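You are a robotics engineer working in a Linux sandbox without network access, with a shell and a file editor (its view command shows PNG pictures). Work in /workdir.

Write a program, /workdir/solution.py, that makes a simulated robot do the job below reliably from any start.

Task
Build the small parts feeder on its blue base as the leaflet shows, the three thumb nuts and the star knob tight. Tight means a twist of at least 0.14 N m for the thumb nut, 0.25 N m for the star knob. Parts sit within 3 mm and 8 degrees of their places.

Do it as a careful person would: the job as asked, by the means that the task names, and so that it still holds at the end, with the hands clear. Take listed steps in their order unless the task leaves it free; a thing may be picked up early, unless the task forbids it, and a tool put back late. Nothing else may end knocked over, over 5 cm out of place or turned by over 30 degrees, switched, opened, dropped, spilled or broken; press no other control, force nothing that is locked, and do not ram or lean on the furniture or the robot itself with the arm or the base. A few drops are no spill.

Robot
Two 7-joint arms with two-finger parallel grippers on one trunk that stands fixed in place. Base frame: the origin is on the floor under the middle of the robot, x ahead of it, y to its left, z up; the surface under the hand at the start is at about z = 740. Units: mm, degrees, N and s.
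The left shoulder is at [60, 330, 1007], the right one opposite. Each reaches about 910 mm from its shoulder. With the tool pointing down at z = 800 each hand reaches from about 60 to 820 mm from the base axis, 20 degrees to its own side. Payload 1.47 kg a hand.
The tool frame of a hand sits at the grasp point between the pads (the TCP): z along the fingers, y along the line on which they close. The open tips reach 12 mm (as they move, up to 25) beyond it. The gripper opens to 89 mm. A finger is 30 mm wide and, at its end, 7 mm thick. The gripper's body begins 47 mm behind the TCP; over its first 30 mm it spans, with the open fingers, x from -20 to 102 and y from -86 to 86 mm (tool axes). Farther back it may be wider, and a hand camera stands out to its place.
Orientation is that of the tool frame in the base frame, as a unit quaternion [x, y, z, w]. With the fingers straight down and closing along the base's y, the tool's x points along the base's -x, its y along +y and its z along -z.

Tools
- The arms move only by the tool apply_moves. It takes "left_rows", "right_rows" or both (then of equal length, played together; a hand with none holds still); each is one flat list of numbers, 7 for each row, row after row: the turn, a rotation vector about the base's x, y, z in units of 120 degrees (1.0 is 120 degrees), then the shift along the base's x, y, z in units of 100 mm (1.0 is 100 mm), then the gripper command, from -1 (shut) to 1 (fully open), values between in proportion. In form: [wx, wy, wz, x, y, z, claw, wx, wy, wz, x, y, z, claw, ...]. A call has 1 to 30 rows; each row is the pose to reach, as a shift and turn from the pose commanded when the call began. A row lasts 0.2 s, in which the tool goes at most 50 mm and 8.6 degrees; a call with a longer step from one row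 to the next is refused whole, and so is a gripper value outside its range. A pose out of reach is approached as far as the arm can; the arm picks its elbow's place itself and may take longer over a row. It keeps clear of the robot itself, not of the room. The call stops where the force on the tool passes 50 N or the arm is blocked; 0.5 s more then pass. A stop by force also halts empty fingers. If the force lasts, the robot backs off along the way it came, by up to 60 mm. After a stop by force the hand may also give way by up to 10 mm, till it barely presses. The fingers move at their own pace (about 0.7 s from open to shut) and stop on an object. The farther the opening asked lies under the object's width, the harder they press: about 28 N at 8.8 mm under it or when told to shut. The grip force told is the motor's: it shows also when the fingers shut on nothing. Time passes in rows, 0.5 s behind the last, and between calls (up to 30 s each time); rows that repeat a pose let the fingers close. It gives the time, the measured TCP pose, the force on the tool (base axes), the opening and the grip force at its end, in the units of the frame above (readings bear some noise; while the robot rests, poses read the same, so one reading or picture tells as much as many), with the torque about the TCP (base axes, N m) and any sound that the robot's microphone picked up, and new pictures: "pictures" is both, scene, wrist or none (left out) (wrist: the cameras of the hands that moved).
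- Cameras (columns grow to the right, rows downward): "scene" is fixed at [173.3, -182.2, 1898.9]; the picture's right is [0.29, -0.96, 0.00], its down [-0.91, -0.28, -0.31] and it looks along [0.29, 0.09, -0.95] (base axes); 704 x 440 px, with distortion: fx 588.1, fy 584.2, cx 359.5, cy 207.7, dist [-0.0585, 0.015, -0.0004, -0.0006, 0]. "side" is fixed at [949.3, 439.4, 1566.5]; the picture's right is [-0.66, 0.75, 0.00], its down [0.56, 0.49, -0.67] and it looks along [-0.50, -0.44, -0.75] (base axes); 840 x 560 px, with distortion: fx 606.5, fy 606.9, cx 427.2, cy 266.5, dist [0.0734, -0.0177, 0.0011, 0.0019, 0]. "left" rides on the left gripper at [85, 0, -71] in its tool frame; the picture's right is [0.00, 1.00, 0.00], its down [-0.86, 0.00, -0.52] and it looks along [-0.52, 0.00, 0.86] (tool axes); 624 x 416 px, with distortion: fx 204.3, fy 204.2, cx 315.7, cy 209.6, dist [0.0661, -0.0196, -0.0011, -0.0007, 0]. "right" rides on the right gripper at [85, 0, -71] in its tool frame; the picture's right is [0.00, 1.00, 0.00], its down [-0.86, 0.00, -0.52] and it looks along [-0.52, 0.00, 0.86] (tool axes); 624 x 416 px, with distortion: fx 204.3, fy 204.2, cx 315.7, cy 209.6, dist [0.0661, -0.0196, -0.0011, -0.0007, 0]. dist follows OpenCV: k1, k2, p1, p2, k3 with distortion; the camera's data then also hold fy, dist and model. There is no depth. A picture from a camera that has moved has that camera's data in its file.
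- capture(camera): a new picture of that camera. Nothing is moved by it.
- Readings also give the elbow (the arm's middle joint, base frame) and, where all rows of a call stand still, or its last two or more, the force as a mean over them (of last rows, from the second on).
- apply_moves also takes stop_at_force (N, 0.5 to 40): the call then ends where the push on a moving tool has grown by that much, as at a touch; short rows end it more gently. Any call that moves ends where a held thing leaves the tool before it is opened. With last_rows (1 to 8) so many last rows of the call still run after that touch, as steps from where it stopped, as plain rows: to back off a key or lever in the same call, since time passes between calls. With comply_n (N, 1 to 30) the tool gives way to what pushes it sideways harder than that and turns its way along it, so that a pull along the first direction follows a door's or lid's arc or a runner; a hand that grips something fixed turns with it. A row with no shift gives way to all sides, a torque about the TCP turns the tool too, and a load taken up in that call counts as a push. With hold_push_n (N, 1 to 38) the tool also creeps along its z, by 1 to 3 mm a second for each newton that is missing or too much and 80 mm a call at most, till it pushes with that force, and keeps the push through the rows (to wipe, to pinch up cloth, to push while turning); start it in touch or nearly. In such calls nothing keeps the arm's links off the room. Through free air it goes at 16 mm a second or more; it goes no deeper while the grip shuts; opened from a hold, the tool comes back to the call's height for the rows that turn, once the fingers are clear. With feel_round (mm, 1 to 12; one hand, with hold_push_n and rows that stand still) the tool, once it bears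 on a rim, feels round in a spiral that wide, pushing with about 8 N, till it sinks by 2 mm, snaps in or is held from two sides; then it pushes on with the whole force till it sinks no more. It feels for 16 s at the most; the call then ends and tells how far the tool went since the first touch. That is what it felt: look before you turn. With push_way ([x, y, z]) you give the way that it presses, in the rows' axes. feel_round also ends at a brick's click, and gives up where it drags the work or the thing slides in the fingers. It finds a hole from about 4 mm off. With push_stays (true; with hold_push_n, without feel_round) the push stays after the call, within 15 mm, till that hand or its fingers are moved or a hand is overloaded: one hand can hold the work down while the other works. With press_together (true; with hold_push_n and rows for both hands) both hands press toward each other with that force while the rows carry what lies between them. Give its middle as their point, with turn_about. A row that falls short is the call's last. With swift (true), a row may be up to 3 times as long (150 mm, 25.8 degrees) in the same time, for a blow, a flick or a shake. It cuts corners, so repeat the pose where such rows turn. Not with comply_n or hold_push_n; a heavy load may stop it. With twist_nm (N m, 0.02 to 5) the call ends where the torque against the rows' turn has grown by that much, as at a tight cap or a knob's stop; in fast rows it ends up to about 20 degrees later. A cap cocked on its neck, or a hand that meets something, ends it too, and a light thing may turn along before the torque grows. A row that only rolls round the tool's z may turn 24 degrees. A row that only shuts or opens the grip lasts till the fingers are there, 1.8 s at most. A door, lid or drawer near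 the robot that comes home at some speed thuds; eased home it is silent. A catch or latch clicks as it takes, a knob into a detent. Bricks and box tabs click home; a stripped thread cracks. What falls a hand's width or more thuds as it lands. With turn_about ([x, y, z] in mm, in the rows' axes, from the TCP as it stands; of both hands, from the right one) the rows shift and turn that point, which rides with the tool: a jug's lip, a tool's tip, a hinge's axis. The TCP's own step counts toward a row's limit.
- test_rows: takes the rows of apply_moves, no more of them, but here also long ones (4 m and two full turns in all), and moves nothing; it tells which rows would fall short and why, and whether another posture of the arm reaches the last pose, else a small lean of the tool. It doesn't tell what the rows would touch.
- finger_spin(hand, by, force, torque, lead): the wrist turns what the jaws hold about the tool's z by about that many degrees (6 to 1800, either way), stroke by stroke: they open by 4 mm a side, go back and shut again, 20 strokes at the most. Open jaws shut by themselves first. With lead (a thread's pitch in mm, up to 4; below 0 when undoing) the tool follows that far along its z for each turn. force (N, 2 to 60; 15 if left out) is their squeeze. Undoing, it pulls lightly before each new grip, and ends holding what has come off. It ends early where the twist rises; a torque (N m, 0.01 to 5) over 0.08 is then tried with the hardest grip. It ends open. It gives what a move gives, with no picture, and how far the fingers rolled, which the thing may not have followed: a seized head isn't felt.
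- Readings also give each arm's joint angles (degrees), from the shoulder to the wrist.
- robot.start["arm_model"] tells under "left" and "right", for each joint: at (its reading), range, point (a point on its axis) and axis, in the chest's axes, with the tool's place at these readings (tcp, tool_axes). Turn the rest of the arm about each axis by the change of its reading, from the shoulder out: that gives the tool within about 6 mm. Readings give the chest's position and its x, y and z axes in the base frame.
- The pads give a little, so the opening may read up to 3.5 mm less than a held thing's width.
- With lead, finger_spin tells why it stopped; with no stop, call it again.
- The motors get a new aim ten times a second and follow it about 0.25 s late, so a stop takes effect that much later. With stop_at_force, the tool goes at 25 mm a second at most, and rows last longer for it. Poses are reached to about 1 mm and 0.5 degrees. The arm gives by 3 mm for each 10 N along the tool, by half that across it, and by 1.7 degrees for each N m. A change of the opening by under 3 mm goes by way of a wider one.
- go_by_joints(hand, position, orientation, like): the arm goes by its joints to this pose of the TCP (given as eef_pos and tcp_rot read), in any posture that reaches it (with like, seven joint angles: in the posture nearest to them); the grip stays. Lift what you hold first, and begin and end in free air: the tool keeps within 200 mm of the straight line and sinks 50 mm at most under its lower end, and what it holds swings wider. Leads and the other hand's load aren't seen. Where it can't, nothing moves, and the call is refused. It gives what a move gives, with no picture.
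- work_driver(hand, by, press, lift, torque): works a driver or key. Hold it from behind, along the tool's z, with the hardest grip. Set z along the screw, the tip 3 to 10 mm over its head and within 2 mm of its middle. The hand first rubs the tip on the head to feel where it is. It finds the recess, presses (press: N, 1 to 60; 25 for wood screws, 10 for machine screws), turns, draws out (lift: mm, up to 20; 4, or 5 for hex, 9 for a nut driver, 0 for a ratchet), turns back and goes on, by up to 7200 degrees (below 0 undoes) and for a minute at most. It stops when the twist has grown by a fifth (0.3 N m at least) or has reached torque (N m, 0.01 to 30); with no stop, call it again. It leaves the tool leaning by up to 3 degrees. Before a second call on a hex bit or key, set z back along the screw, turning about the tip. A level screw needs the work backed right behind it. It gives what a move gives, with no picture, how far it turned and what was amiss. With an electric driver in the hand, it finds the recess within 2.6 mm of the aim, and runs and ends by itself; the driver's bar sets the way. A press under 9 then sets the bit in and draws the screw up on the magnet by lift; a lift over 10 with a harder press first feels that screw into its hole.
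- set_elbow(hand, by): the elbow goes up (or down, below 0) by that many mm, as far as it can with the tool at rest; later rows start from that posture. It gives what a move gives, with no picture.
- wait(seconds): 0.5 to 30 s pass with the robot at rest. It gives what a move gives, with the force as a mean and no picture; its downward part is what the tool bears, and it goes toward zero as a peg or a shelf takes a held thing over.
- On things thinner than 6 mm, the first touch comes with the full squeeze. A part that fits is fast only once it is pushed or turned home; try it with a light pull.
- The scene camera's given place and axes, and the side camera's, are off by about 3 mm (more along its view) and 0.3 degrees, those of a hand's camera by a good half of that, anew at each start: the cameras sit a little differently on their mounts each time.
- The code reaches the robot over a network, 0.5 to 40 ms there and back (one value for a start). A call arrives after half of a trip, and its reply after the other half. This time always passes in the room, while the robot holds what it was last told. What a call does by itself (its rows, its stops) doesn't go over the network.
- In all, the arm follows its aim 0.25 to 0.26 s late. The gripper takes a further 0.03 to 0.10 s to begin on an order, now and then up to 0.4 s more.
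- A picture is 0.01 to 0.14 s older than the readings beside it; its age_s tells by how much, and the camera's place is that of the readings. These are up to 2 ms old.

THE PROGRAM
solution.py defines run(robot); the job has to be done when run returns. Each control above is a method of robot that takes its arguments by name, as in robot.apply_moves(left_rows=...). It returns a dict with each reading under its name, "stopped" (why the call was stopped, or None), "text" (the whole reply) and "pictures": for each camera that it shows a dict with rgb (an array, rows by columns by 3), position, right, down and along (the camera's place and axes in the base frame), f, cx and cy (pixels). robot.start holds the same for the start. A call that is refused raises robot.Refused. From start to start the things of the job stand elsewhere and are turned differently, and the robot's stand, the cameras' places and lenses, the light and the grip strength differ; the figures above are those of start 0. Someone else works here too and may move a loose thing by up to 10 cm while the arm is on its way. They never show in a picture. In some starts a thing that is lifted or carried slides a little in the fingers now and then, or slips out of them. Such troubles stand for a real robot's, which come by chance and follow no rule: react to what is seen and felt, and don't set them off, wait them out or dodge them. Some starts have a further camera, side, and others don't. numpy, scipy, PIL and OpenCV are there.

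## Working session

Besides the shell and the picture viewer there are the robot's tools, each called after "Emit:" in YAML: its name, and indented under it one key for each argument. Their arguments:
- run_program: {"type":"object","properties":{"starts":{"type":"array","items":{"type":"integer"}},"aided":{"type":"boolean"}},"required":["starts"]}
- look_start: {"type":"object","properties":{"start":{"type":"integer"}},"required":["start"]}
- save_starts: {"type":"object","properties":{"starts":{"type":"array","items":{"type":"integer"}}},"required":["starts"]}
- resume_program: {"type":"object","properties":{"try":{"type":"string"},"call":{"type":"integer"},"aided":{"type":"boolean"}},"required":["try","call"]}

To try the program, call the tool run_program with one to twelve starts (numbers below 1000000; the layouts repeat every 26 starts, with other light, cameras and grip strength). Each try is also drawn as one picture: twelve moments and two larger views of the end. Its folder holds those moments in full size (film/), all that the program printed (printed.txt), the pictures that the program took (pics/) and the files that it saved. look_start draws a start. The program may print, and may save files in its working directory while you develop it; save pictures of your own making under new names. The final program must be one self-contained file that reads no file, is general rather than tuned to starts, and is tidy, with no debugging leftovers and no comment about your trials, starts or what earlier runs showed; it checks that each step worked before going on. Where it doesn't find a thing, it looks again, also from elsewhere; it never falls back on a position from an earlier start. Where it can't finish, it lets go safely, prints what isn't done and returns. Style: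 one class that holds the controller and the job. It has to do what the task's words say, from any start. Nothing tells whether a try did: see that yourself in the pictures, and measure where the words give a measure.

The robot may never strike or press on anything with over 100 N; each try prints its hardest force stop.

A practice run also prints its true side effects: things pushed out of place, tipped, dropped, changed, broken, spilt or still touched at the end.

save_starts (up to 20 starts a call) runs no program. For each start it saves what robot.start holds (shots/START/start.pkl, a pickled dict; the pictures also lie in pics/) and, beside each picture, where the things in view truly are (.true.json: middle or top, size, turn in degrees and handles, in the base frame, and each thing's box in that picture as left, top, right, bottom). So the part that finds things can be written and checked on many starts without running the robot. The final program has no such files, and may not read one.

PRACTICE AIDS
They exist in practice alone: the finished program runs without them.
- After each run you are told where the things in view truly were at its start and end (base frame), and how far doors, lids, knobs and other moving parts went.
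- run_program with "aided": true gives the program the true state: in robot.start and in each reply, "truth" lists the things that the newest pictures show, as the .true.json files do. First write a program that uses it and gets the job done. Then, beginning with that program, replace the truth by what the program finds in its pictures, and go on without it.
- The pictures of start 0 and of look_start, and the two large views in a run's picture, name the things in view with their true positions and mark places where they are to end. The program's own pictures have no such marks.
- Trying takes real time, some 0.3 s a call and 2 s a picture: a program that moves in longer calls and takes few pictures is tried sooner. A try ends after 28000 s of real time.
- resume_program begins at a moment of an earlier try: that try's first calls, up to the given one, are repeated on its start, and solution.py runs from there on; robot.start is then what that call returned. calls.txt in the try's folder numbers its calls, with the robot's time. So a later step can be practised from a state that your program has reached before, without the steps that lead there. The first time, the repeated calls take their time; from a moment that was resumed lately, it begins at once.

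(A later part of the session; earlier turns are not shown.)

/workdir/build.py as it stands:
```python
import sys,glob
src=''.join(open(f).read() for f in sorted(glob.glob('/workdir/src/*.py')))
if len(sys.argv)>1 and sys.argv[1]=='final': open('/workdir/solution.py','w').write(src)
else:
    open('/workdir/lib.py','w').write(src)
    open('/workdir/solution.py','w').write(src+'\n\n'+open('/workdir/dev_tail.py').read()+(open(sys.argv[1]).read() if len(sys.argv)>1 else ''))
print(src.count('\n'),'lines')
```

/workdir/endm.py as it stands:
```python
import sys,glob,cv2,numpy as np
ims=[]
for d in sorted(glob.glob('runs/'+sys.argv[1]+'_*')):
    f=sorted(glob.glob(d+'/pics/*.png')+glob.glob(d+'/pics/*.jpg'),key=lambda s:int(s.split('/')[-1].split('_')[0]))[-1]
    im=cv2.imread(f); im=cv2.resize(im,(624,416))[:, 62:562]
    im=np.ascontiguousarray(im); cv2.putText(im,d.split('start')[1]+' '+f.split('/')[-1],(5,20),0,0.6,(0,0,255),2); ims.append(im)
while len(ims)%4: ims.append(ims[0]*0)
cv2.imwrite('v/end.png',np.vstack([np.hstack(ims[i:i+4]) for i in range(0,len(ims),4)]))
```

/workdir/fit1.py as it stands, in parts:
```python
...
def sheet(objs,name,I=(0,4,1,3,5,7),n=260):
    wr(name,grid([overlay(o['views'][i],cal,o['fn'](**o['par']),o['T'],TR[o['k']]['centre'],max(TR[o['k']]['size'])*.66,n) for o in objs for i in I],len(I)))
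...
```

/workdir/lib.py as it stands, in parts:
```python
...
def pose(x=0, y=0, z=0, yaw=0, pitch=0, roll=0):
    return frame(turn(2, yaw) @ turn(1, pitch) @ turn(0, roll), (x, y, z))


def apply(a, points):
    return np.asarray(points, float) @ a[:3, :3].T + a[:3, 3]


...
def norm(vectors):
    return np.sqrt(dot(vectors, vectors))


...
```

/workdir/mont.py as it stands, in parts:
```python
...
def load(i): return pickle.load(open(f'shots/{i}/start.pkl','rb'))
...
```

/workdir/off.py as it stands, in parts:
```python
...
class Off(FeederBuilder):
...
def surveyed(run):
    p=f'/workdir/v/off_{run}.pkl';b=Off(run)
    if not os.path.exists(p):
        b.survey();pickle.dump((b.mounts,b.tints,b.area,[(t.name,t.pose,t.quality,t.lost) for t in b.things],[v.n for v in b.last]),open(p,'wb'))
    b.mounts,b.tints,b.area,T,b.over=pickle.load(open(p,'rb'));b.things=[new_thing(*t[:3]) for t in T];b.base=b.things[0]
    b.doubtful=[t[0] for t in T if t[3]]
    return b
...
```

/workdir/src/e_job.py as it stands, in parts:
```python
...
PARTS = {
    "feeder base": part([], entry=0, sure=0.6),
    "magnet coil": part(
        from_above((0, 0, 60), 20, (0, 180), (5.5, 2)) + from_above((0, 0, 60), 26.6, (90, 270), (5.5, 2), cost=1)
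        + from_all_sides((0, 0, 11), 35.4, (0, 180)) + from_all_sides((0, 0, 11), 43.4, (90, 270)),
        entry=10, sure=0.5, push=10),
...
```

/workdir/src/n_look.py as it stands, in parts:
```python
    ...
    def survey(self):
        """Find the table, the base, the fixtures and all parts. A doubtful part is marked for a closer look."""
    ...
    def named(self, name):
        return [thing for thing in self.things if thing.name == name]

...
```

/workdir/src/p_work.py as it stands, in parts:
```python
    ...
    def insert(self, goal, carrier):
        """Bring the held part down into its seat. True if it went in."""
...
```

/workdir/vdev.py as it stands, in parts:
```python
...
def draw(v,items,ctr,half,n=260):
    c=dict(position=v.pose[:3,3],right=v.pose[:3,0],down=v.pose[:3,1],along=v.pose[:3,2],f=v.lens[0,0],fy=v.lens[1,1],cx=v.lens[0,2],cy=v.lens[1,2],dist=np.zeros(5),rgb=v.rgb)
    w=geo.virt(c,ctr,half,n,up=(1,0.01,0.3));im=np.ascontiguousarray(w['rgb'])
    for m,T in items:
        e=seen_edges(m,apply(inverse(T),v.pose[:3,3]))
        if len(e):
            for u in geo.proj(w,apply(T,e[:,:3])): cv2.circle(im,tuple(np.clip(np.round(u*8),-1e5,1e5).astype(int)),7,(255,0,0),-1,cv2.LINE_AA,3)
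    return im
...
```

```bash
cd /workdir; export OMP_NUM_THREADS=1 OPENBLAS_NUM_THREADS=1; cat > a9.py <<'E'
from off import *
for run in sys.argv[1:]:
    t0=time.time();b=surveyed(run);lay=int(run.split('start')[1])%26;T={}
    for f in glob.glob(f'shots/{lay}/pics/*.true.json'):
        J=json.load(open(f))
        for t in (J if isinstance(J,list) else J['things']): T[t['name'],tuple(t['centre'])]=t
    out=[]
    for t in b.things:
        c=[norm(apply(t.pose,t.model.centre)-k[1]) for k in T if k[0].endswith(t.name)]
        if c and min(c)>9 and t.name in PARTS: out.append(f'{t.name} e{min(c):.0f} q{t.quality:.2f}')
    print(run,b.area.ravel(),'cone',round(b.named('centre cone')[0].quality,2),'doubtful',b.doubtful,out,f'{time.time()-t0:.0f}s',flush=True)
E
QUIET=1 python3 a9.py $(ls runs | grep ^022) > o1.txt 2>&1 & (QUIET=1 python3 a9.py $(ls runs | grep ^023); python3 mock.py 67 | tail -3) > o2.txt 2>&1; wait; cut -c1-220 o1.txt o2.txt
```

```text
022_start104 [ 215. -680.  895.  515.] cone 2.11 doubtful [] [] 23s
022_start106 [ 215. -680.  860.  515.] cone 2.24 doubtful [] ['air jet e12 q0.96'] 23s
022_start110 [ 270. -680.  945.  465.] cone 2.11 doubtful [] [] 23s
022_start114 [ 215. -680.  875.  515.] cone 2.12 doubtful ['feeder bowl'] [] 26s
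022_start119 [ 215. -680.  890.  465.] cone 2.09 doubtful [] [] 25s
022_start123 [ 415. -675.  980.  515.] cone 1.93 doubtful [] [] 24s
022_start125 [ 215. -670.  890.  515.] cone 2.08 doubtful [] [] 24s
022_start127 [ 320. -570.  980.  615.] cone 2.11 doubtful ['star knob'] [] 25s
023_start105 [ 265. -680.  880.  465.] cone 2.02 doubtful ['feeder bowl'] [] 22s
023_start107 [ 320. -570.  980.  610.] cone 1.53 doubtful [] [] 0s
023_start109 [ 265. -680.  945.  465.] cone 2.25 doubtful ['thumb nut'] ['thumb nut e224 q-0.04'] 29s
023_start113 [ 215. -675.  805.  515.] cone 2.19 doubtful [] [] 23s
023_start118 [ 215. -620.  895.  565.] cone 1.95 doubtful [] [] 24s
023_start121 [ 215. -675.  880.  515.] cone 2.24 doubtful [] [] 0s
023_start126 [ 320. -680.  980.  515.] cone 2.04 doubtful [] ['track wiper e12 q0.77'] 22s
023_start128 [ 215. -670.  890.  515.] cone 2.16 doubtful [] [] 26s
The thumb nut is tight at 0.196 N m.
The star knob is tight at 0.350 N m.
67 t 848 calls 565 cpu 34 rests 2 failed 0 open 0
```

```bash
cd /workdir; export OMP_NUM_THREADS=1 OPENBLAS_NUM_THREADS=1; cat > b1.py <<'E'
import sys
if sys.argv[1]=='old': sys.path.insert(0,'/workdir/old')
from off import *
b=Off('023_start109');b.survey()
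if sys.argv[1]=='new':
    T={}
    for f in glob.glob(f'shots/5/pics/*.true.json'):
        J=json.load(open(f))
        for t in (J if isinstance(J,list) else J['things']): T[t['name'],tuple(t['centre'])]=t
    N=[k[1] for k in T if k[0].endswith('nut')];print('nut truth',N)
    miss=max(N,key=lambda c:min(norm(t.pose[:3,3]-c) for t in b.named('thumb nut')))
    sheet([draw(v,[],miss,70,300) for v in b.last],'a1',5,[(v.n,v.camera) for v in b.last])
E
python3 b1.py old | grep nut | cut -c1-250 & python3 b1.py new | grep nut | cut -c1-250 > o2.txt; wait; cat o2.txt;  ls runs/023_start109/pics | grep png | awk -F_ '$1>80 && $1<190' | tr '\n' ' '
```

```text
spot thumb nut q1.98[543.0 13.8 740.0 y17.4 t0.0]; q1.64[369.2 -39.3 748.0 y8.3 t0.0]; q0.50[745.6 -46.8 748.6 y-36.6 t43.0]; q-0.08[739.3 -244.0 757.5 y-6.9 t90.0]; q-0.35[339.2 -385.2 759.8 y-95.4 t43.0]
spot thumb nut q1.97[543.0 13.9 740.0 y179.2 t0.0]; q1.74[369.1 -39.4 748.0 y169.6 t0.0]; q-0.04[751.2 -53.1 751.8 y0.7 t43.0]; q-0.21[739.2 -244.3 757.5 y-0.3 t90.0]; q-0.23[336.8 -408.5 743.8 y164.6 t43.0]
nut truth [(314.0, -392.0, 747.0), (543.0, 14.0, 747.0), (370.0, -39.0, 755.0)]
081_left.png 084_scene.png 085_side.png 090_left.png 094_left.png 097_left.png 101_left.png 104_left.png 107_left.png 111_left.png 115_right.png 119_right.png 122_right.png 125_right.png 127_scene.png 128_side.png 131_right.png 135_right.png 138_right.png 141_right.png 146_left.png 149_left.png 152_left.png 156_left.png 158_scene.png 159_side.png 162_left.png 165_left.png 169_left.png 172_left.png 176_right.png 179_right.png 183_right.png 186_right.png 188_scene.png 189_side.png 
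```

View /workdir/v/a1.png

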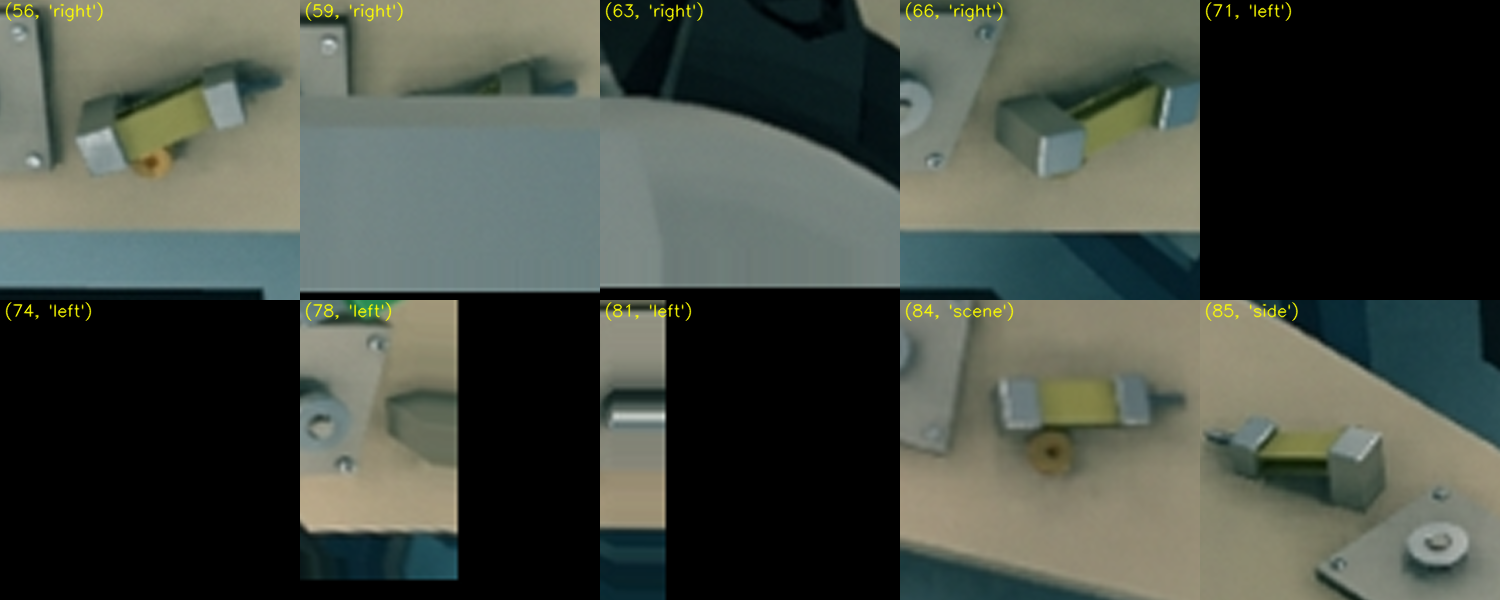

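```bash
cd /workdir; python3 build.py final; cp solution.py final_024.py; awk 'length>120' solution.py | wc -l; python3 -m pyflakes solution.py 2>/dev/null; python3 -c "import solution"; diff final_023.py solution.py | grep -c '^[<>]'
```

```text
2220 lines
0
133
```

Emit:
run_program:
  starts: [107,121,138,141,146,148,150,155]

```text
start 107: the program ran to its end; ended at 1279 s after 862 calls; force stops 0; side effects: none; picture: runs/025_start107/film.png
truly, at the start (base frame, mm): feeder base middle [520.0, -13.0, 757.0], turned -93.0 degrees; magnet coil middle [674.0, 256.0, 773.0], turned -81.0 degrees; spring pack middle [696.0, 136.0, 784.0], turned 29.0 degrees; spring pack middle [552.0, 242.0, 784.0], turned 6.0 degrees; spring pack middle [429.0, 118.0, 792.0], turned 24.0 degrees; drive plate middle [410.0, 314.0, 777.0], turned 100.0 degrees; drive cover middle [698.0, 414.0, 784.0], turned -151.0 degrees; small feeder bowl middle [564.0, -414.0, 762.0], turned 15.0 degrees; centre cone middle [577.0, 136.0, 749.0], turned -96.0 degrees; clamp washer middle [392.0, -155.0, 758.0], turned -90.0 degrees; track wiper middle [424.0, -236.0, 757.0], turned 10.0 degrees; air jet middle [575.0, -248.0, 757.0], turned 70.0 degrees; light gate middle [669.0, -50.0, 757.0], turned 30.0 degrees; thumb nut middle [343.0, -15.0, 750.0], turned -112.0 degrees; thumb nut middle [350.0, -216.0, 747.0], turned 47.0 degrees; thumb nut middle [648.0, 106.0, 747.0], turned 25.0 degrees
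truly, at the end (base frame, mm): feeder base middle [520.0, -13.0, 757.0], turned -93.0 degrees; magnet coil middle [523.0, -13.0, 797.0], turned -94.0 degrees; spring pack middle [577.0, -17.0, 808.0], turned -94.0 degrees; spring pack middle [493.0, -58.0, 808.0], turned 145.0 degrees; drive plate middle [523.0, -12.0, 871.0], turned 26.0 degrees; drive cover middle [524.0, -13.0, 808.0], turned 122.0 degrees; small feeder bowl middle [518.0, -16.0, 890.0], turned -94.0 degrees; centre cone middle [524.0, -13.0, 881.0], turned -70.0 degrees; clamp washer middle [523.0, -13.0, 891.0], turned -52.0 degrees; track wiper middle [530.0, 73.0, 909.0], turned 85.0 degrees; air jet middle [456.0, 42.0, 909.0], turned 140.0 degrees; light gate middle [452.0, -54.0, 909.0], turned -149.0 degrees; thumb nut middle [487.0, -54.0, 848.0], turned 87.0 degrees; thumb nut middle [505.0, 39.0, 848.0], turned 92.0 degrees; thumb nut middle [576.0, -23.0, 848.0], turned -16.0 degrees; star knob middle [523.0, -12.0, 908.0], turned -96.0 degrees
The thumb nut is tight at 0.182 N m.
The thumb nut is tight at 0.196 N m.
The thumb nut is tight at 0.196 N m.
The star knob is tight at 0.350 N m.

start 121: the program ran to its end; ended at 1677 s after 1137 calls; force stops 0; side effects: none; picture: runs/025_start121/film.png
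truly, at the start (base frame, mm): feeder base middle [465.0, -91.0, 757.0], turned -92.0 degrees; magnet coil middle [562.0, 86.0, 773.0], turned -29.0 degrees; spring pack middle [217.0, 7.0, 751.0], turned 19.0 degrees; spring pack middle [226.0, -223.0, 784.0], turned -60.0 degrees; spring pack middle [271.0, 178.0, 784.0], turned -128.0 degrees; drive plate middle [305.0, 331.0, 777.0], turned 110.0 degrees; drive cover middle [569.0, 283.0, 784.0], turned 161.0 degrees; small feeder bowl middle [571.0, -448.0, 762.0], turned 1.0 degrees; centre cone middle [454.0, 77.0, 749.0], turned -78.0 degrees; clamp washer middle [292.0, -255.0, 758.0], turned -90.0 degrees; track wiper middle [356.0, -192.0, 760.0], turned -96.0 degrees; air jet middle [419.0, -254.0, 765.0], turned 52.0 degrees; light gate middle [520.0, -299.0, 753.0], turned 171.0 degrees; thumb nut middle [303.0, -303.0, 750.0], turned -179.0 degrees; thumb nut middle [291.0, -134.0, 755.0], turned 85.0 degrees; thumb nut middle [225.0, 115.0, 747.0], turned 155.0 degrees
truly, at the end (base frame, mm): feeder base middle [465.0, -91.0, 757.0], turned -92.0 degrees; magnet coil middle [469.0, -91.0, 797.0], turned -92.0 degrees; spring pack middle [439.0, -137.0, 808.0], turned 147.0 degrees; spring pack middle [522.0, -94.0, 808.0], turned -93.0 degrees; spring pack middle [444.0, -44.0, 808.0], turned 27.0 degrees; drive plate middle [469.0, -91.0, 871.0], turned 28.0 degrees; drive cover middle [468.0, -90.0, 808.0], turned 111.0 degrees; small feeder bowl middle [464.0, -95.0, 890.0], turned -93.0 degrees; centre cone middle [469.0, -91.0, 881.0], turned -104.0 degrees; clamp washer middle [469.0, -91.0, 891.0], turned -72.0 degrees; track wiper middle [473.0, -5.0, 909.0], turned 88.0 degrees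; air jet middle [401.0, -38.0, 909.0], turned 143.0 degrees; light gate middle [399.0, -135.0, 909.0], turned -148.0 degrees; thumb nut middle [434.0, -133.0, 848.0], turned -2.0 degrees; thumb nut middle [522.0, -101.0, 848.0], turned -96.0 degrees; thumb nut middle [449.0, -41.0, 848.0], turned 93.0 degrees
The thumb nut is tight at 0.182 N m.
The thumb nut is tight at 0.182 N m.
The thumb nut slipped out of the fingers.
The thumb nut is tight at 0.182 N m.
The star knob is tight at 0.350 N m.

start 138: the program ran to its end; ended at 1268 s after 866 calls; force stops 0; side effects: none; picture: runs/025_start138/film.png
truly, at the start (base frame, mm): feeder base middle [489.0, -73.0, 757.0], turned -90.0 degrees; magnet coil middle [452.0, 68.0, 773.0], turned 3.0 degrees; spring pack middle [279.0, -132.0, 784.0], turned 90.0 degrees; spring pack middle [352.0, -121.0, 792.0], turned -70.0 degrees; spring pack middle [686.0, -76.0, 784.0], turned -88.0 degrees; drive plate middle [352.0, 279.0, 777.0], turned 177.0 degrees; drive cover middle [669.0, 246.0, 784.0], turned 88.0 degrees; small feeder bowl middle [501.0, -456.0, 762.0], turned -165.0 degrees; centre cone middle [517.0, 304.0, 749.0], turned 77.0 degrees; clamp washer middle [342.0, -255.0, 758.0], turned -90.0 degrees; track wiper middle [513.0, -178.0, 755.0], turned -99.0 degrees; air jet middle [630.0, -162.0, 757.0], turned -159.0 degrees; light gate middle [617.0, -2.0, 757.0], turned 36.0 degrees; thumb nut middle [340.0, -25.0, 755.0], turned -73.0 degrees; thumb nut middle [635.0, -107.0, 747.0], turned -168.0 degrees; thumb nut middle [515.0, 107.0, 747.0], turned 165.0 degrees
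truly, at the end (base frame, mm): feeder base middle [489.0, -73.0, 757.0], turned -90.0 degrees; magnet coil middle [493.0, -73.0, 797.0], turned -90.0 degrees; spring pack middle [466.0, -26.0, 808.0], turned 30.0 degrees; spring pack middle [547.0, -73.0, 808.0], turned -90.0 degrees; drive plate middle [492.0, -73.0, 871.0], turned 150.0 degrees; drive cover middle [492.0, -72.0, 808.0], turned 35.0 degrees; small feeder bowl middle [488.0, -76.0, 890.0], turned -90.0 degrees; centre cone middle [493.0, -73.0, 881.0], turned 13.0 degrees; clamp washer middle [493.0, -73.0, 891.0], turned -69.0 degrees; track wiper middle [492.0, 14.0, 909.0], turned 90.0 degrees; air jet middle [421.0, -23.0, 909.0], turned 145.0 degrees; light gate middle [425.0, -121.0, 909.0], turned -145.0 degrees; thumb nut middle [547.0, -80.0, 848.0], turned -165.0 degrees; thumb nut middle [460.0, -116.0, 848.0], turned 148.0 degrees; star knob middle [492.0, -73.0, 908.0], turned -31.0 degrees
The thumb nut is tight at 0.182 N m.
The thumb nut is tight at 0.182 N m.
The thumb nut is tight at 0.182 N m.
The star knob is tight at 0.350 N m.

start 141: the program ran to its end; ended at 828 s after 585 calls; force stops 0; side effects: bf nut2 on the floor; picture: runs/025_start141/film.png
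truly, at the start (base frame, mm): feeder base middle [457.0, -80.0, 757.0], turned -90.0 degrees; magnet coil middle [484.0, 95.0, 773.0], turned 144.0 degrees; spring pack middle [417.0, 103.0, 784.0], turned -179.0 degrees; spring pack middle [587.0, -23.0, 784.0], turned 177.0 degrees; spring pack middle [601.0, -95.0, 784.0], turned -4.0 degrees; drive plate middle [328.0, 373.0, 777.0], turned -75.0 degrees; drive cover middle [670.0, 254.0, 784.0], turned -107.0 degrees; small feeder bowl middle [421.0, -463.0, 762.0], turned 14.0 degrees; centre cone middle [328.0, 187.0, 749.0], turned 102.0 degrees; clamp washer middle [292.0, -255.0, 758.0], turned -90.0 degrees; track wiper middle [437.0, -243.0, 765.0], turned 164.0 degrees; air jet middle [255.0, -326.0, 749.0], turned -13.0 degrees; light gate middle [557.0, -245.0, 765.0], turned 124.0 degrees; thumb nut middle [354.0, -217.0, 747.0], turned -15.0 degrees; thumb nut middle [296.0, -187.0, 755.0], turned -21.0 degrees; thumb nut middle [255.0, -153.0, 755.0], turned 136.0 degrees
truly, at the end (base frame, mm): feeder base middle [457.0, -80.0, 757.0], turned -90.0 degrees; magnet coil middle [460.0, -80.0, 797.0], turned 90.0 degrees; spring pack middle [434.0, -33.0, 808.0], turned 29.0 degrees; spring pack middle [432.0, -127.0, 808.0], turned 150.0 degrees; spring pack middle [514.0, -81.0, 808.0], turned -91.0 degrees; drive plate middle [459.0, -80.0, 871.0], turned 149.0 degrees; drive cover middle [670.0, 254.0, 784.0], turned -107.0 degrees; small feeder bowl middle [421.0, -463.0, 762.0], turned 14.0 degrees; centre cone middle [328.0, 187.0, 749.0], turned 102.0 degrees; clamp washer middle [292.0, -255.0, 758.0], turned -90.0 degrees; track wiper middle [437.0, -243.0, 765.0], turned 164.0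 degrees; air jet middle [255.0, -326.0, 749.0], turned -13.0 degrees; light gate middle [557.0, -245.0, 765.0], turned 124.0 degrees; thumb nut middle [514.0, -87.0, 848.0], turned -144.0 degrees; thumb nut middle [439.0, -30.0, 848.0], turned -1.0 degrees; thumb nut middle [216.0, -376.0, 8.0], turned 90.0 degrees
The thumb nut is tight at 0.196 N m.
The thumb nut is tight at 0.196 N m.
The thumb nut slipped out of the fingers.
Stopped: the thumb nut is not to be found. Not done: thumb nut, drive cover, feeder bowl, centre cone, clamp washer, star knob, light gate, air jet, track wiper.

start 146: the program ran to its end; ended at 1588 s after 1119 calls; force stops 0; side effects: none; picture: runs/025_start146/film.png
truly, at the start (base frame, mm): feeder base middle [507.0, -130.0, 757.0], turned -90.0 degrees; magnet coil middle [644.0, -241.0, 773.0], turned -180.0 degrees; spring pack middle [314.0, -131.0, 792.0], turned 4.0 degrees; spring pack middle [657.0, -7.0, 784.0], turned -102.0 degrees; spring pack middle [312.0, -244.0, 792.0], turned -7.0 degrees; drive plate middle [381.0, 212.0, 777.0], turned 129.0 degrees; drive cover middle [616.0, 310.0, 784.0], turned -105.0 degrees; small feeder bowl middle [515.0, -541.0, 762.0], turned -163.0 degrees; centre cone middle [531.0, 28.0, 749.0], turned -71.0 degrees; clamp washer middle [342.0, -305.0, 758.0], turned -90.0 degrees; track wiper middle [688.0, -325.0, 757.0], turned 96.0 degrees; air jet middle [423.0, -253.0, 757.0], turned 132.0 degrees; light gate middle [594.0, -305.0, 765.0], turned 95.0 degrees; thumb nut middle [286.0, -61.0, 750.0], turned -91.0 degrees; thumb nut middle [451.0, -387.0, 747.0], turned -127.0 degrees; thumb nut middle [274.0, 42.0, 748.0], turned -179.0 degrees
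truly, at the end (base frame, mm): feeder base middle [507.0, -130.0, 757.0], turned -90.0 degrees; drive plate middle [510.0, -130.0, 871.0], turned 150.0 degrees; drive cover middle [511.0, -129.0, 808.0], turned -177.0 degrees; small feeder bowl middle [505.0, -134.0, 890.0], turned -91.0 degrees; centre cone middle [510.0, -130.0, 881.0], turned -83.0 degrees; clamp washer middle [511.0, -131.0, 891.0], turned -54.0 degrees; track wiper middle [511.0, -44.0, 909.0], turned 89.0 degrees; air jet middle [440.0, -80.0, 909.0], turned 144.0 degrees; light gate middle [442.0, -177.0, 909.0], turned -146.0 degrees; thumb nut middle [477.0, -173.0, 848.0], turned -33.0 degrees; thumb nut middle [489.0, -80.0, 848.0], turned -90.0 degrees; star knob middle [510.0, -130.0, 908.0], turned -151.0 degrees
The thumb nut is tight at 0.196 N m.
The thumb nut is tight at 0.196 N m.
The thumb nut is tight at 0.196 N m.
The feeder bowl slipped out of the fingers.
The star knob is tight at 0.350 N m.
The track wiper slipped out of the fingers.

start 148: the program ran to its end; ended at 1570 s after 1049 calls; force stops 0; side effects: none; picture: runs/025_start148/film.png
truly, at the start (base frame, mm): feeder base middle [457.0, -80.0, 757.0], turned -90.0 degrees; magnet coil middle [511.0, 49.0, 773.0], turned 180.0 degrees; spring pack middle [367.0, 64.0, 784.0], turned 150.0 degrees; spring pack middle [323.0, -159.0, 792.0], turned 103.0 degrees; spring pack middle [345.0, 190.0, 751.0], turned 116.0 degrees; drive plate middle [351.0, 339.0, 777.0], turned 11.0 degrees; drive cover middle [642.0, 304.0, 784.0], turned -134.0 degrees; small feeder bowl middle [476.0, -460.0, 762.0], turned 44.0 degrees; centre cone middle [438.0, 73.0, 749.0], turned 163.0 degrees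; clamp washer middle [292.0, -255.0, 758.0], turned -90.0 degrees; track wiper middle [608.0, -161.0, 757.0], turned 10.0 degrees; air jet middle [463.0, -187.0, 757.0], turned -91.0 degrees; light gate middle [381.0, -253.0, 765.0], turned -90.0 degrees; thumb nut middle [219.0, -114.0, 747.0], turned -177.0 degrees; thumb nut middle [308.0, -100.0, 755.0], turned -124.0 degrees; thumb nut middle [515.0, -254.0, 755.0], turned -13.0 degrees
truly, at the end (base frame, mm): feeder base middle [457.0, -80.0, 757.0], turned -90.0 degrees; magnet coil middle [460.0, -80.0, 797.0], turned 90.0 degrees; spring pack middle [433.0, -33.0, 808.0], turned 30.0 degrees; spring pack middle [514.0, -80.0, 808.0], turned -90.0 degrees; spring pack middle [433.0, -126.0, 808.0], turned 149.0 degrees; drive plate middle [460.0, -80.0, 871.0], turned -91.0 degrees; drive cover middle [460.0, -79.0, 808.0], turned 171.0 degrees; small feeder bowl middle [455.0, -83.0, 890.0], turned -91.0 degrees; centre cone middle [461.0, -79.0, 881.0], turned 141.0 degrees; clamp washer middle [460.0, -79.0, 891.0], turned -38.0 degrees; track wiper middle [462.0, 6.0, 909.0], turned 89.0 degrees; air jet middle [390.0, -29.0, 909.0], turned 144.0 degrees; light gate middle [392.0, -126.0, 909.0], turned -146.0 degrees; thumb nut middle [427.0, -123.0, 848.0], turned -158.0 degrees; thumb nut middle [439.0, -30.0, 848.0], turned -142.0 degrees; thumb nut middle [514.0, -87.0, 848.0], turned -37.0 degrees
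The spring pack slipped out of the fingers.
The thumb nut is tight at 0.168 N m.
The thumb nut is tight at 0.168 N m.
The thumb nut is tight at 0.168 N m.
The star knob is tight at 0.350 N m.

start 150: the program ran to its end; ended at 1423 s after 962 calls; force stops 0; side effects: none; picture: runs/025_start150/film.png
truly, at the start (base frame, mm): feeder base middle [501.0, -99.0, 757.0], turned -90.0 degrees; magnet coil middle [586.0, 32.0, 773.0], turned -155.0 degrees; spring pack middle [345.0, 133.0, 756.0], turned 89.0 degrees; spring pack middle [277.0, -127.0, 784.0], turned -115.0 degrees; spring pack middle [307.0, -11.0, 792.0], turned -49.0 degrees; drive plate middle [409.0, 223.0, 778.0], turned -73.0 degrees; drive cover middle [640.0, 248.0, 784.0], turned 62.0 degrees; small feeder bowl middle [675.0, -481.0, 762.0], turned -178.0 degrees; centre cone middle [512.0, 36.0, 749.0], turned -98.0 degrees; clamp washer middle [342.0, -305.0, 758.0], turned -90.0 degrees; track wiper middle [533.0, -287.0, 765.0], turned 144.0 degrees; air jet middle [479.0, -486.0, 757.0], turned -15.0 degrees; light gate middle [666.0, -170.0, 757.0], turned 143.0 degrees; thumb nut middle [292.0, -283.0, 747.0], turned -129.0 degrees; thumb nut middle [639.0, -71.0, 747.0], turned -82.0 degrees; thumb nut middle [424.0, -265.0, 755.0], turned 128.0 degrees
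truly, at the end (base frame, mm): feeder base middle [501.0, -99.0, 757.0], turned -90.0 degrees; magnet coil middle [505.0, -99.0, 797.0], turned -90.0 degrees; spring pack middle [477.0, -145.0, 808.0], turned 149.0 degrees; spring pack middle [478.0, -52.0, 808.0], turned 29.0 degrees; spring pack middle [558.0, -99.0, 808.0], turned -90.0 degrees; drive plate middle [505.0, -98.0, 871.0], turned -90.0 degrees; drive cover middle [503.0, -99.0, 808.0], turned 11.0 degrees; small feeder bowl middle [500.0, -102.0, 890.0], turned -90.0 degrees; centre cone middle [506.0, -98.0, 881.0], turned -121.0 degrees; clamp washer middle [505.0, -99.0, 891.0], turned -75.0 degrees; track wiper middle [505.0, -12.0, 909.0], turned 90.0 degrees; air jet middle [434.0, -48.0, 909.0], turned 145.0 degrees; light gate middle [438.0, -145.0, 909.0], turned -145.0 degrees; thumb nut middle [472.0, -142.0, 848.0], turned 111.0 degrees; thumb nut middle [484.0, -49.0, 848.0], turned 98.0 degrees; star knob middle [505.0, -98.0, 908.0], turned -30.0 degrees
The thumb nut is tight at 0.196 N m.
The thumb nut is tight at 0.196 N m.
The thumb nut is tight at 0.196 N m.
The star knob is tight at 0.350 N m.

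start 155: the program ran to its end; ended at 1378 s after 888 calls; force stops 0; side effects: none; picture: runs/025_start155/film.png
truly, at the start (base frame, mm): feeder base middle [550.0, -88.0, 757.0], turned -95.0 degrees; magnet coil middle [651.0, 112.0, 773.0], turned -79.0 degrees; spring pack middle [330.0, 58.0, 784.0], turned -24.0 degrees; spring pack middle [332.0, -94.0, 784.0], turned -39.0 degrees; spring pack middle [684.0, 17.0, 784.0], turned 81.0 degrees; drive plate middle [424.0, 244.0, 777.0], turned 164.0 degrees; drive cover middle [722.0, 311.0, 784.0], turned -49.0 degrees; small feeder bowl middle [602.0, -452.0, 762.0], turned -149.0 degrees; centre cone middle [565.0, 139.0, 749.0], turned -163.0 degrees; clamp washer middle [392.0, -255.0, 758.0], turned -90.0 degrees; track wiper middle [458.0, -280.0, 757.0], turned -168.0 degrees; air jet middle [689.0, -182.0, 757.0], turned -114.0 degrees; light gate middle [373.0, -327.0, 753.0], turned 110.0 degrees; thumb nut middle [473.0, -218.0, 755.0], turned 35.0 degrees; thumb nut middle [496.0, 78.0, 747.0], turned -22.0 degrees; thumb nut middle [355.0, -189.0, 755.0], turned -74.0 degrees
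truly, at the end (base frame, mm): feeder base middle [550.0, -88.0, 757.0], turned -95.0 degrees; spring pack middle [522.0, -132.0, 808.0], turned 144.0 degrees; spring pack middle [531.0, -39.0, 808.0], turned 24.0 degrees; spring pack middle [607.0, -93.0, 808.0], turned -96.0 degrees; drive plate middle [553.0, -87.0, 871.0], turned 145.0 degrees; drive cover middle [553.0, -87.0, 808.0], turned -118.0 degrees; small feeder bowl middle [548.0, -90.0, 890.0], turned -96.0 degrees; centre cone middle [554.0, -87.0, 881.0], turned -135.0 degrees; clamp washer middle [554.0, -87.0, 891.0], turned -116.0 degrees; track wiper middle [563.0, -1.0, 909.0], turned 84.0 degrees; air jet middle [489.0, -30.0, 909.0], turned 139.0 degrees; light gate middle [481.0, -127.0, 909.0], turned -151.0 degrees; thumb nut middle [607.0, -100.0, 848.0], turned 36.0 degrees; thumb nut middle [537.0, -36.0, 848.0], turned -40.0 degrees; thumb nut middle [517.0, -128.0, 848.0], turned -61.0 degrees; star knob middle [553.0, -87.0, 908.0], turned 144.0 degrees
The thumb nut is tight at 0.147 N m.
The thumb nut is tight at 0.147 N m.
The thumb nut is tight at 0.147 N m.
The centre cone slipped out of the fingers.
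The star knob is tight at 0.350 N m.
```

```bash
cd /workdir; python3 endm.py 025; ls runs/025_start141/pics | grep png | awk -F_ '$1>380' | tr '\n' ' '; cat src/m_motion.py
```

```text
412_left.png 415_left.png 418_left.png 421_left.png 434_left.png 437_left.png 450_left.png 454_left.png 508_left.png 511_left.png 515_left.png 518_left.png 521_left.png 524_left.png 538_right.png 542_right.png 546_right.png 549_right.png 552_right.png 555_right.png 560_right.png 564_left.png 567_left.png 570_left.png 573_left.png 575_scene.png 576_side.png 579_left.png 582_left.png 585_left.png 588_left.png 592_right.png 595_right.png 598_right.png 601_right.png 603_scene.png 604_side.png 607_right.png 610_right.png 613_right.png 616_right.png 620_left.png 623_left.png 626_left.png 629_left.png 631_scene.png 632_side.png 
    # ------------------------------------------------------------ moving

    def note(self, reply):
        """Take in a reply's readings. A thing that has left the hand interrupts the work."""
        self.reading.update(reply)
        if self.held and ("left the tool" in str(reply["stopped"]) or not self.holding(self.held.grip)):
            thing, self.held, self.aim[self.hand] = self.held, None, self.tool()
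            self.lose(thing, self.tool() @ thing.grasp)
            raise InterruptedError(f"The {thing.name} slipped out of the fingers.")
        return reply

    def holding(self, grip):
        return max(grip.width - 4, 1.2) < self.opening() < grip.width + 5

    def tool(self, hand=None):
        """The measured pose of a TCP, by default the working hand's."""
        hand = hand or self.hand
        return frame(Rotation.from_quat(self.reading[f"{hand}_tcp_rot"]).as_matrix(), self.reading[f"{hand}_eef_pos"])

    def joints(self, hand=None):
        return np.array(self.reading[f"{hand or self.hand}_joint angles"])

    def opening(self, hand=None):
        return float(np.clip(self.reading[f"{hand or self.hand}_opening"], 0, OPEN))

    def send(self, path, **options):
        """Play a list of tool poses. True if the tool got to the last one."""
        hand = self.hand
        for first in range(0, len(path), 30):
            rows = [[*step[3:] / 120, *step[:3] / 100, 2 * self.claw[hand] / OPEN - 1]
                    for step in (difference(goal, self.aim[hand]) for goal in path[first:first + 30])]
            reply = self.note(self.robot.apply_moves(**{f"{hand}_rows": np.ravel(rows).tolist()}, **options))
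            self.aim[hand] = path[first:first + 30][-1]
            if "hold_push_n" in options:
                self.aim[hand] = self.tool()
            if reply["stopped"] or norm(difference(self.tool(), self.aim[hand])) > 10:
                self.aim[hand] = self.tool()
                return False
        return True

    def glide(self, goal, step=30, **options):
        """Move the tool along a straight line, so many mm a row. True if nothing stopped it."""
        start = self.aim[self.hand]
        change = difference(goal, start)
        count = int(max(norm(change[:3]) / step, norm(change[3:]) / 8)) + 1
        return self.send([between(start, goal, (i + 1) / count) for i in range(count)], **options)

    def shift(self, way, step=30, **options):
        return self.glide(shifted(self.aim[self.hand], way), step, **options)

    def stay(self, rows=1, **options):
        return self.send([self.aim[self.hand]] * rows, **options)

    def set_claw(self, opening):
        self.claw[self.hand] = float(np.clip(opening, 0, OPEN))
        self.stay()

    def roll_to(self, goal, step, **options):
        """Let the fingers open or shut, then roll to a pose, so many degrees a row. True if nothing stopped it."""
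        start = self.aim[self.hand]
        angle = bearing(goal[:3, :2].T @ start[:3, 0])
        rolls = np.linspace(angle - np.clip(angle, -6, 6), 0, int(abs(angle) / step) + 2)
        try:
            return self.send([start] + [goal @ pose(yaw=roll) for roll in rolls], **options)
        except self.robot.Refused:
            self.stay()
            return self.glide(goal, **options)

    def settle(self, goal, tolerance):
        """Correct the tool's place until it reads as at the goal; the joints stick a little."""
        for _ in range(3):
            error = goal[:3, 3] - self.tool()[:3, 3]
            if norm(error) > tolerance and norm(self.reading[f"{self.hand}_wrist_force"]) < 6:
                self.shift(np.clip(0.7 * error, -3, 3))

    def swing_to(self, goal, joints, splits=3):
        """Go to a pose by the joints, in halves if the swing is wide or is refused. True if the hand got there."""
        half = (joints + self.joints()) / 2
        middle, ends = skeleton(self.hand, half)[1], np.array([goal, self.tool()])[:, :3, 3]
        if norm(middle[:3, 3] - ends.mean(0)) < 140 and middle[2, 3] > ends[:, 2].min() - 30:
            try:
                reply = self.note(self.robot.go_by_joints(
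                    hand=self.hand, position=goal[:3, 3].tolist(), like=joints.tolist(),
                    orientation=Rotation.from_matrix(goal[:3, :3]).as_quat().tolist()))
                self.aim[self.hand] = self.tool() if reply["stopped"] else goal
                return not reply["stopped"]
            except self.robot.Refused:
                if np.abs(joints - self.joints()).max() < 20:
                    return self.glide(goal, 10)
        return splits > 0 and self.swing_to(middle, half, splits - 1) and self.swing_to(goal, joints, splits - 1)

    # ------------------------------------------------------------ keeping clear

    def solids(self, *but):
        """The solids of all known things that are not in the hand, but for those given."""
        return [s for thing in self.others(*but) for s in moved(thing.model.solids, thing.pose)]

    def others(self, *but):
        return [thing for thing in self.things
                if not thing.lost and not any(thing is other for other in (self.held, *but))]

    def cloud(self, *but):
        """A search tree of points on those things."""
        clouds = [apply(thing.pose, thing.model.cloud) for thing in self.others(*but)]
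        return cKDTree(np.vstack([np.zeros((1, 3))] + clouds))

    def load_balls(self):
        """Balls that cover the working hand and what it holds, in the tool frame."""
        balls = hand_balls(self.opening())
        if not self.held:
            return balls
        points = apply(self.held.grasp, self.held.model.cloud)
        points = points[np.unique(points // 12, axis=0, return_index=True)[1]]
        return np.vstack([balls, np.c_[points, np.full(len(points), 7)]])

    def room(self, joints, balls, cloud):
        """The least distance of the working arm, with those balls on its tool, from everything else."""
        bends, tool = skeleton(self.hand, joints)
        load, arm = np.c_[apply(tool, balls[:, :3]), balls[:, 3]], arm_balls(bends)
        other = arm_balls(skeleton(OTHER[self.hand], self.joints(OTHER[self.hand]))[0])
        own = np.vstack([load, arm])
        nearest = np.minimum(cloud.query(own[:, :3], distance_upper_bound=150)[0], own[:, 2] - FLOOR)
        return min(least_gap(np.vstack([load, arm[-5:]]), np.vstack([TRUNK, other])), (nearest - own[:, 3]).min())

    def free_way(self, stops, balls, cloud):
        """Whether the joints can go evenly through a list of postures. Only near its ends may there be little room."""
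        way = np.vstack([np.linspace(start, end, int(np.abs(end - start) @ (12, 10, 8, 9, 4, 5, 2) / 18) + 3)
                         for start, end in zip(stops, stops[1:])])
        tips = np.array([skeleton(self.hand, joints)[1][:3, 3] for joints in way])
        margins = np.full(len(way), 15.0)
        for end in (0, -1):
            room, gone = self.room(way[end], balls, cloud) - 2, norm(tips - tips[end])
            margins = np.min([margins, room + 0.5 * gone, max(room, 2) + 0.1 * gone], 0)
        return all(self.room(joints, balls, cloud) >= margin for joints, margin in zip(way, margins))

    def routes(self, goal):
        """Lists of poses to pass on the way to a goal, the short ones first."""
        here, side = self.aim[self.hand], -SIDE[self.hand]
        top = max(here[2, 3], goal[2, 3])

        def above(place, height, back=0):
            return shifted(place, (*unit(SHOULDER[self.hand] - place[:3, 3])[:2] * back, height - place[2, 3]))

        yield []
        for lift, back in ((20, 0), (70, 0), (70, 50), (140, 0), (140, 80)):
            first, second = above(here, top + lift, back), above(goal, top + lift, back)
            half, third, thirds = (above(between(here, goal, share), top + lift, back)
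                                   for share in (1 / 2, 1 / 3, 2 / 3))
            yield from ([first], [second], [half], [first, second], [third, thirds])
        for home in (facing_out(380, 250 * side, 1060), facing_out(450, 330 * side, 1120, 30), PARK[self.hand]):
            first, second = above(here, here[2, 3] + 90, 40), above(goal, goal[2, 3] + 90, 40)
            yield from ([home], [first, home], [home, second], [first, home, second])

    def free_route(self, goal, balls, cloud):
        """The poses and postures of the shortest free route to a goal, or None."""
        end = posture(self.hand, goal)
        for route in self.routes(goal) if end is not None else ():
            even = np.linspace(self.joints(), end, len(route) + 2)
            way = [even[0], *(posture(self.hand, place, like) for place, like in zip(route, even[1:])), end]
            if all(joints is not None for joints in way) and self.free_way(way, balls, cloud):
                return list(zip(route + [goal], way[1:]))
        return None

    def travel(self, goal, tries=3):
        """Go to a pose through free air, if need be from a little higher and farther out. True on arrival."""
        balls, cloud = self.load_balls(), self.cloud()
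        for left in reversed(range(tries)):
            route = self.free_route(goal, balls, cloud)
            if route and all(self.swing_to(*stop) for stop in route):
                return True
            if route or left:
                self.shift((30 * (self.tool()[0, 3] < 300), 0, 30), stop_at_force=15)
        return False

    def visit(self, place, margin):
        """Travel to a pose if it is in reach and leaves so much room. True on arrival."""
        joints = posture(self.hand, place)
        return joints is not None and self.room(joints, self.load_balls(), self.cloud()) > margin and self.travel(place)

    def hover_over(self, place):
        """The lowest pose over another at which the hand and its load are in free air. Beside the
        feeder the way up slants outward, to pass the lugs of its bowl."""
        balls, cloud = self.load_balls(), self.cloud()
        outward = (place - self.base.pose)[:3, 3] * (1, 1, 0)
        beside = 88 < norm(outward) < 170 and place[2, 3] < FLOOR and self.named("feeder bowl")[0].step is not None
        best = (-np.inf, raised(place, 30))
        for slant, height in itertools.product((0.3, 0.15, 0) if beside else (0,), range(30, 260, 12)):
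            there = shifted(raised(place, height), unit(outward) * slant * height)
            joints = posture(self.hand, there)
            room = -np.inf if joints is None else self.room(joints, balls, cloud)
            if room > min(best[0] + 3, 14):
                best = room, there
            if room > 14:
                break
        return best[1]

    def rise(self):
        self.glide(self.hover_over(self.aim[self.hand]))

    def use(self, hand):
        """Let a hand do the work from now on, with the other one out of the way."""
        if hand != self.hand:
            self.park()
            self.hand = hand

    def park(self):
        if norm(self.aim[self.hand][:3, 3] - PARK[self.hand][:3, 3]) > 5 and not self.travel(PARK[self.hand]):
            raise RuntimeError(f"the {self.hand} hand finds no free way back")
```

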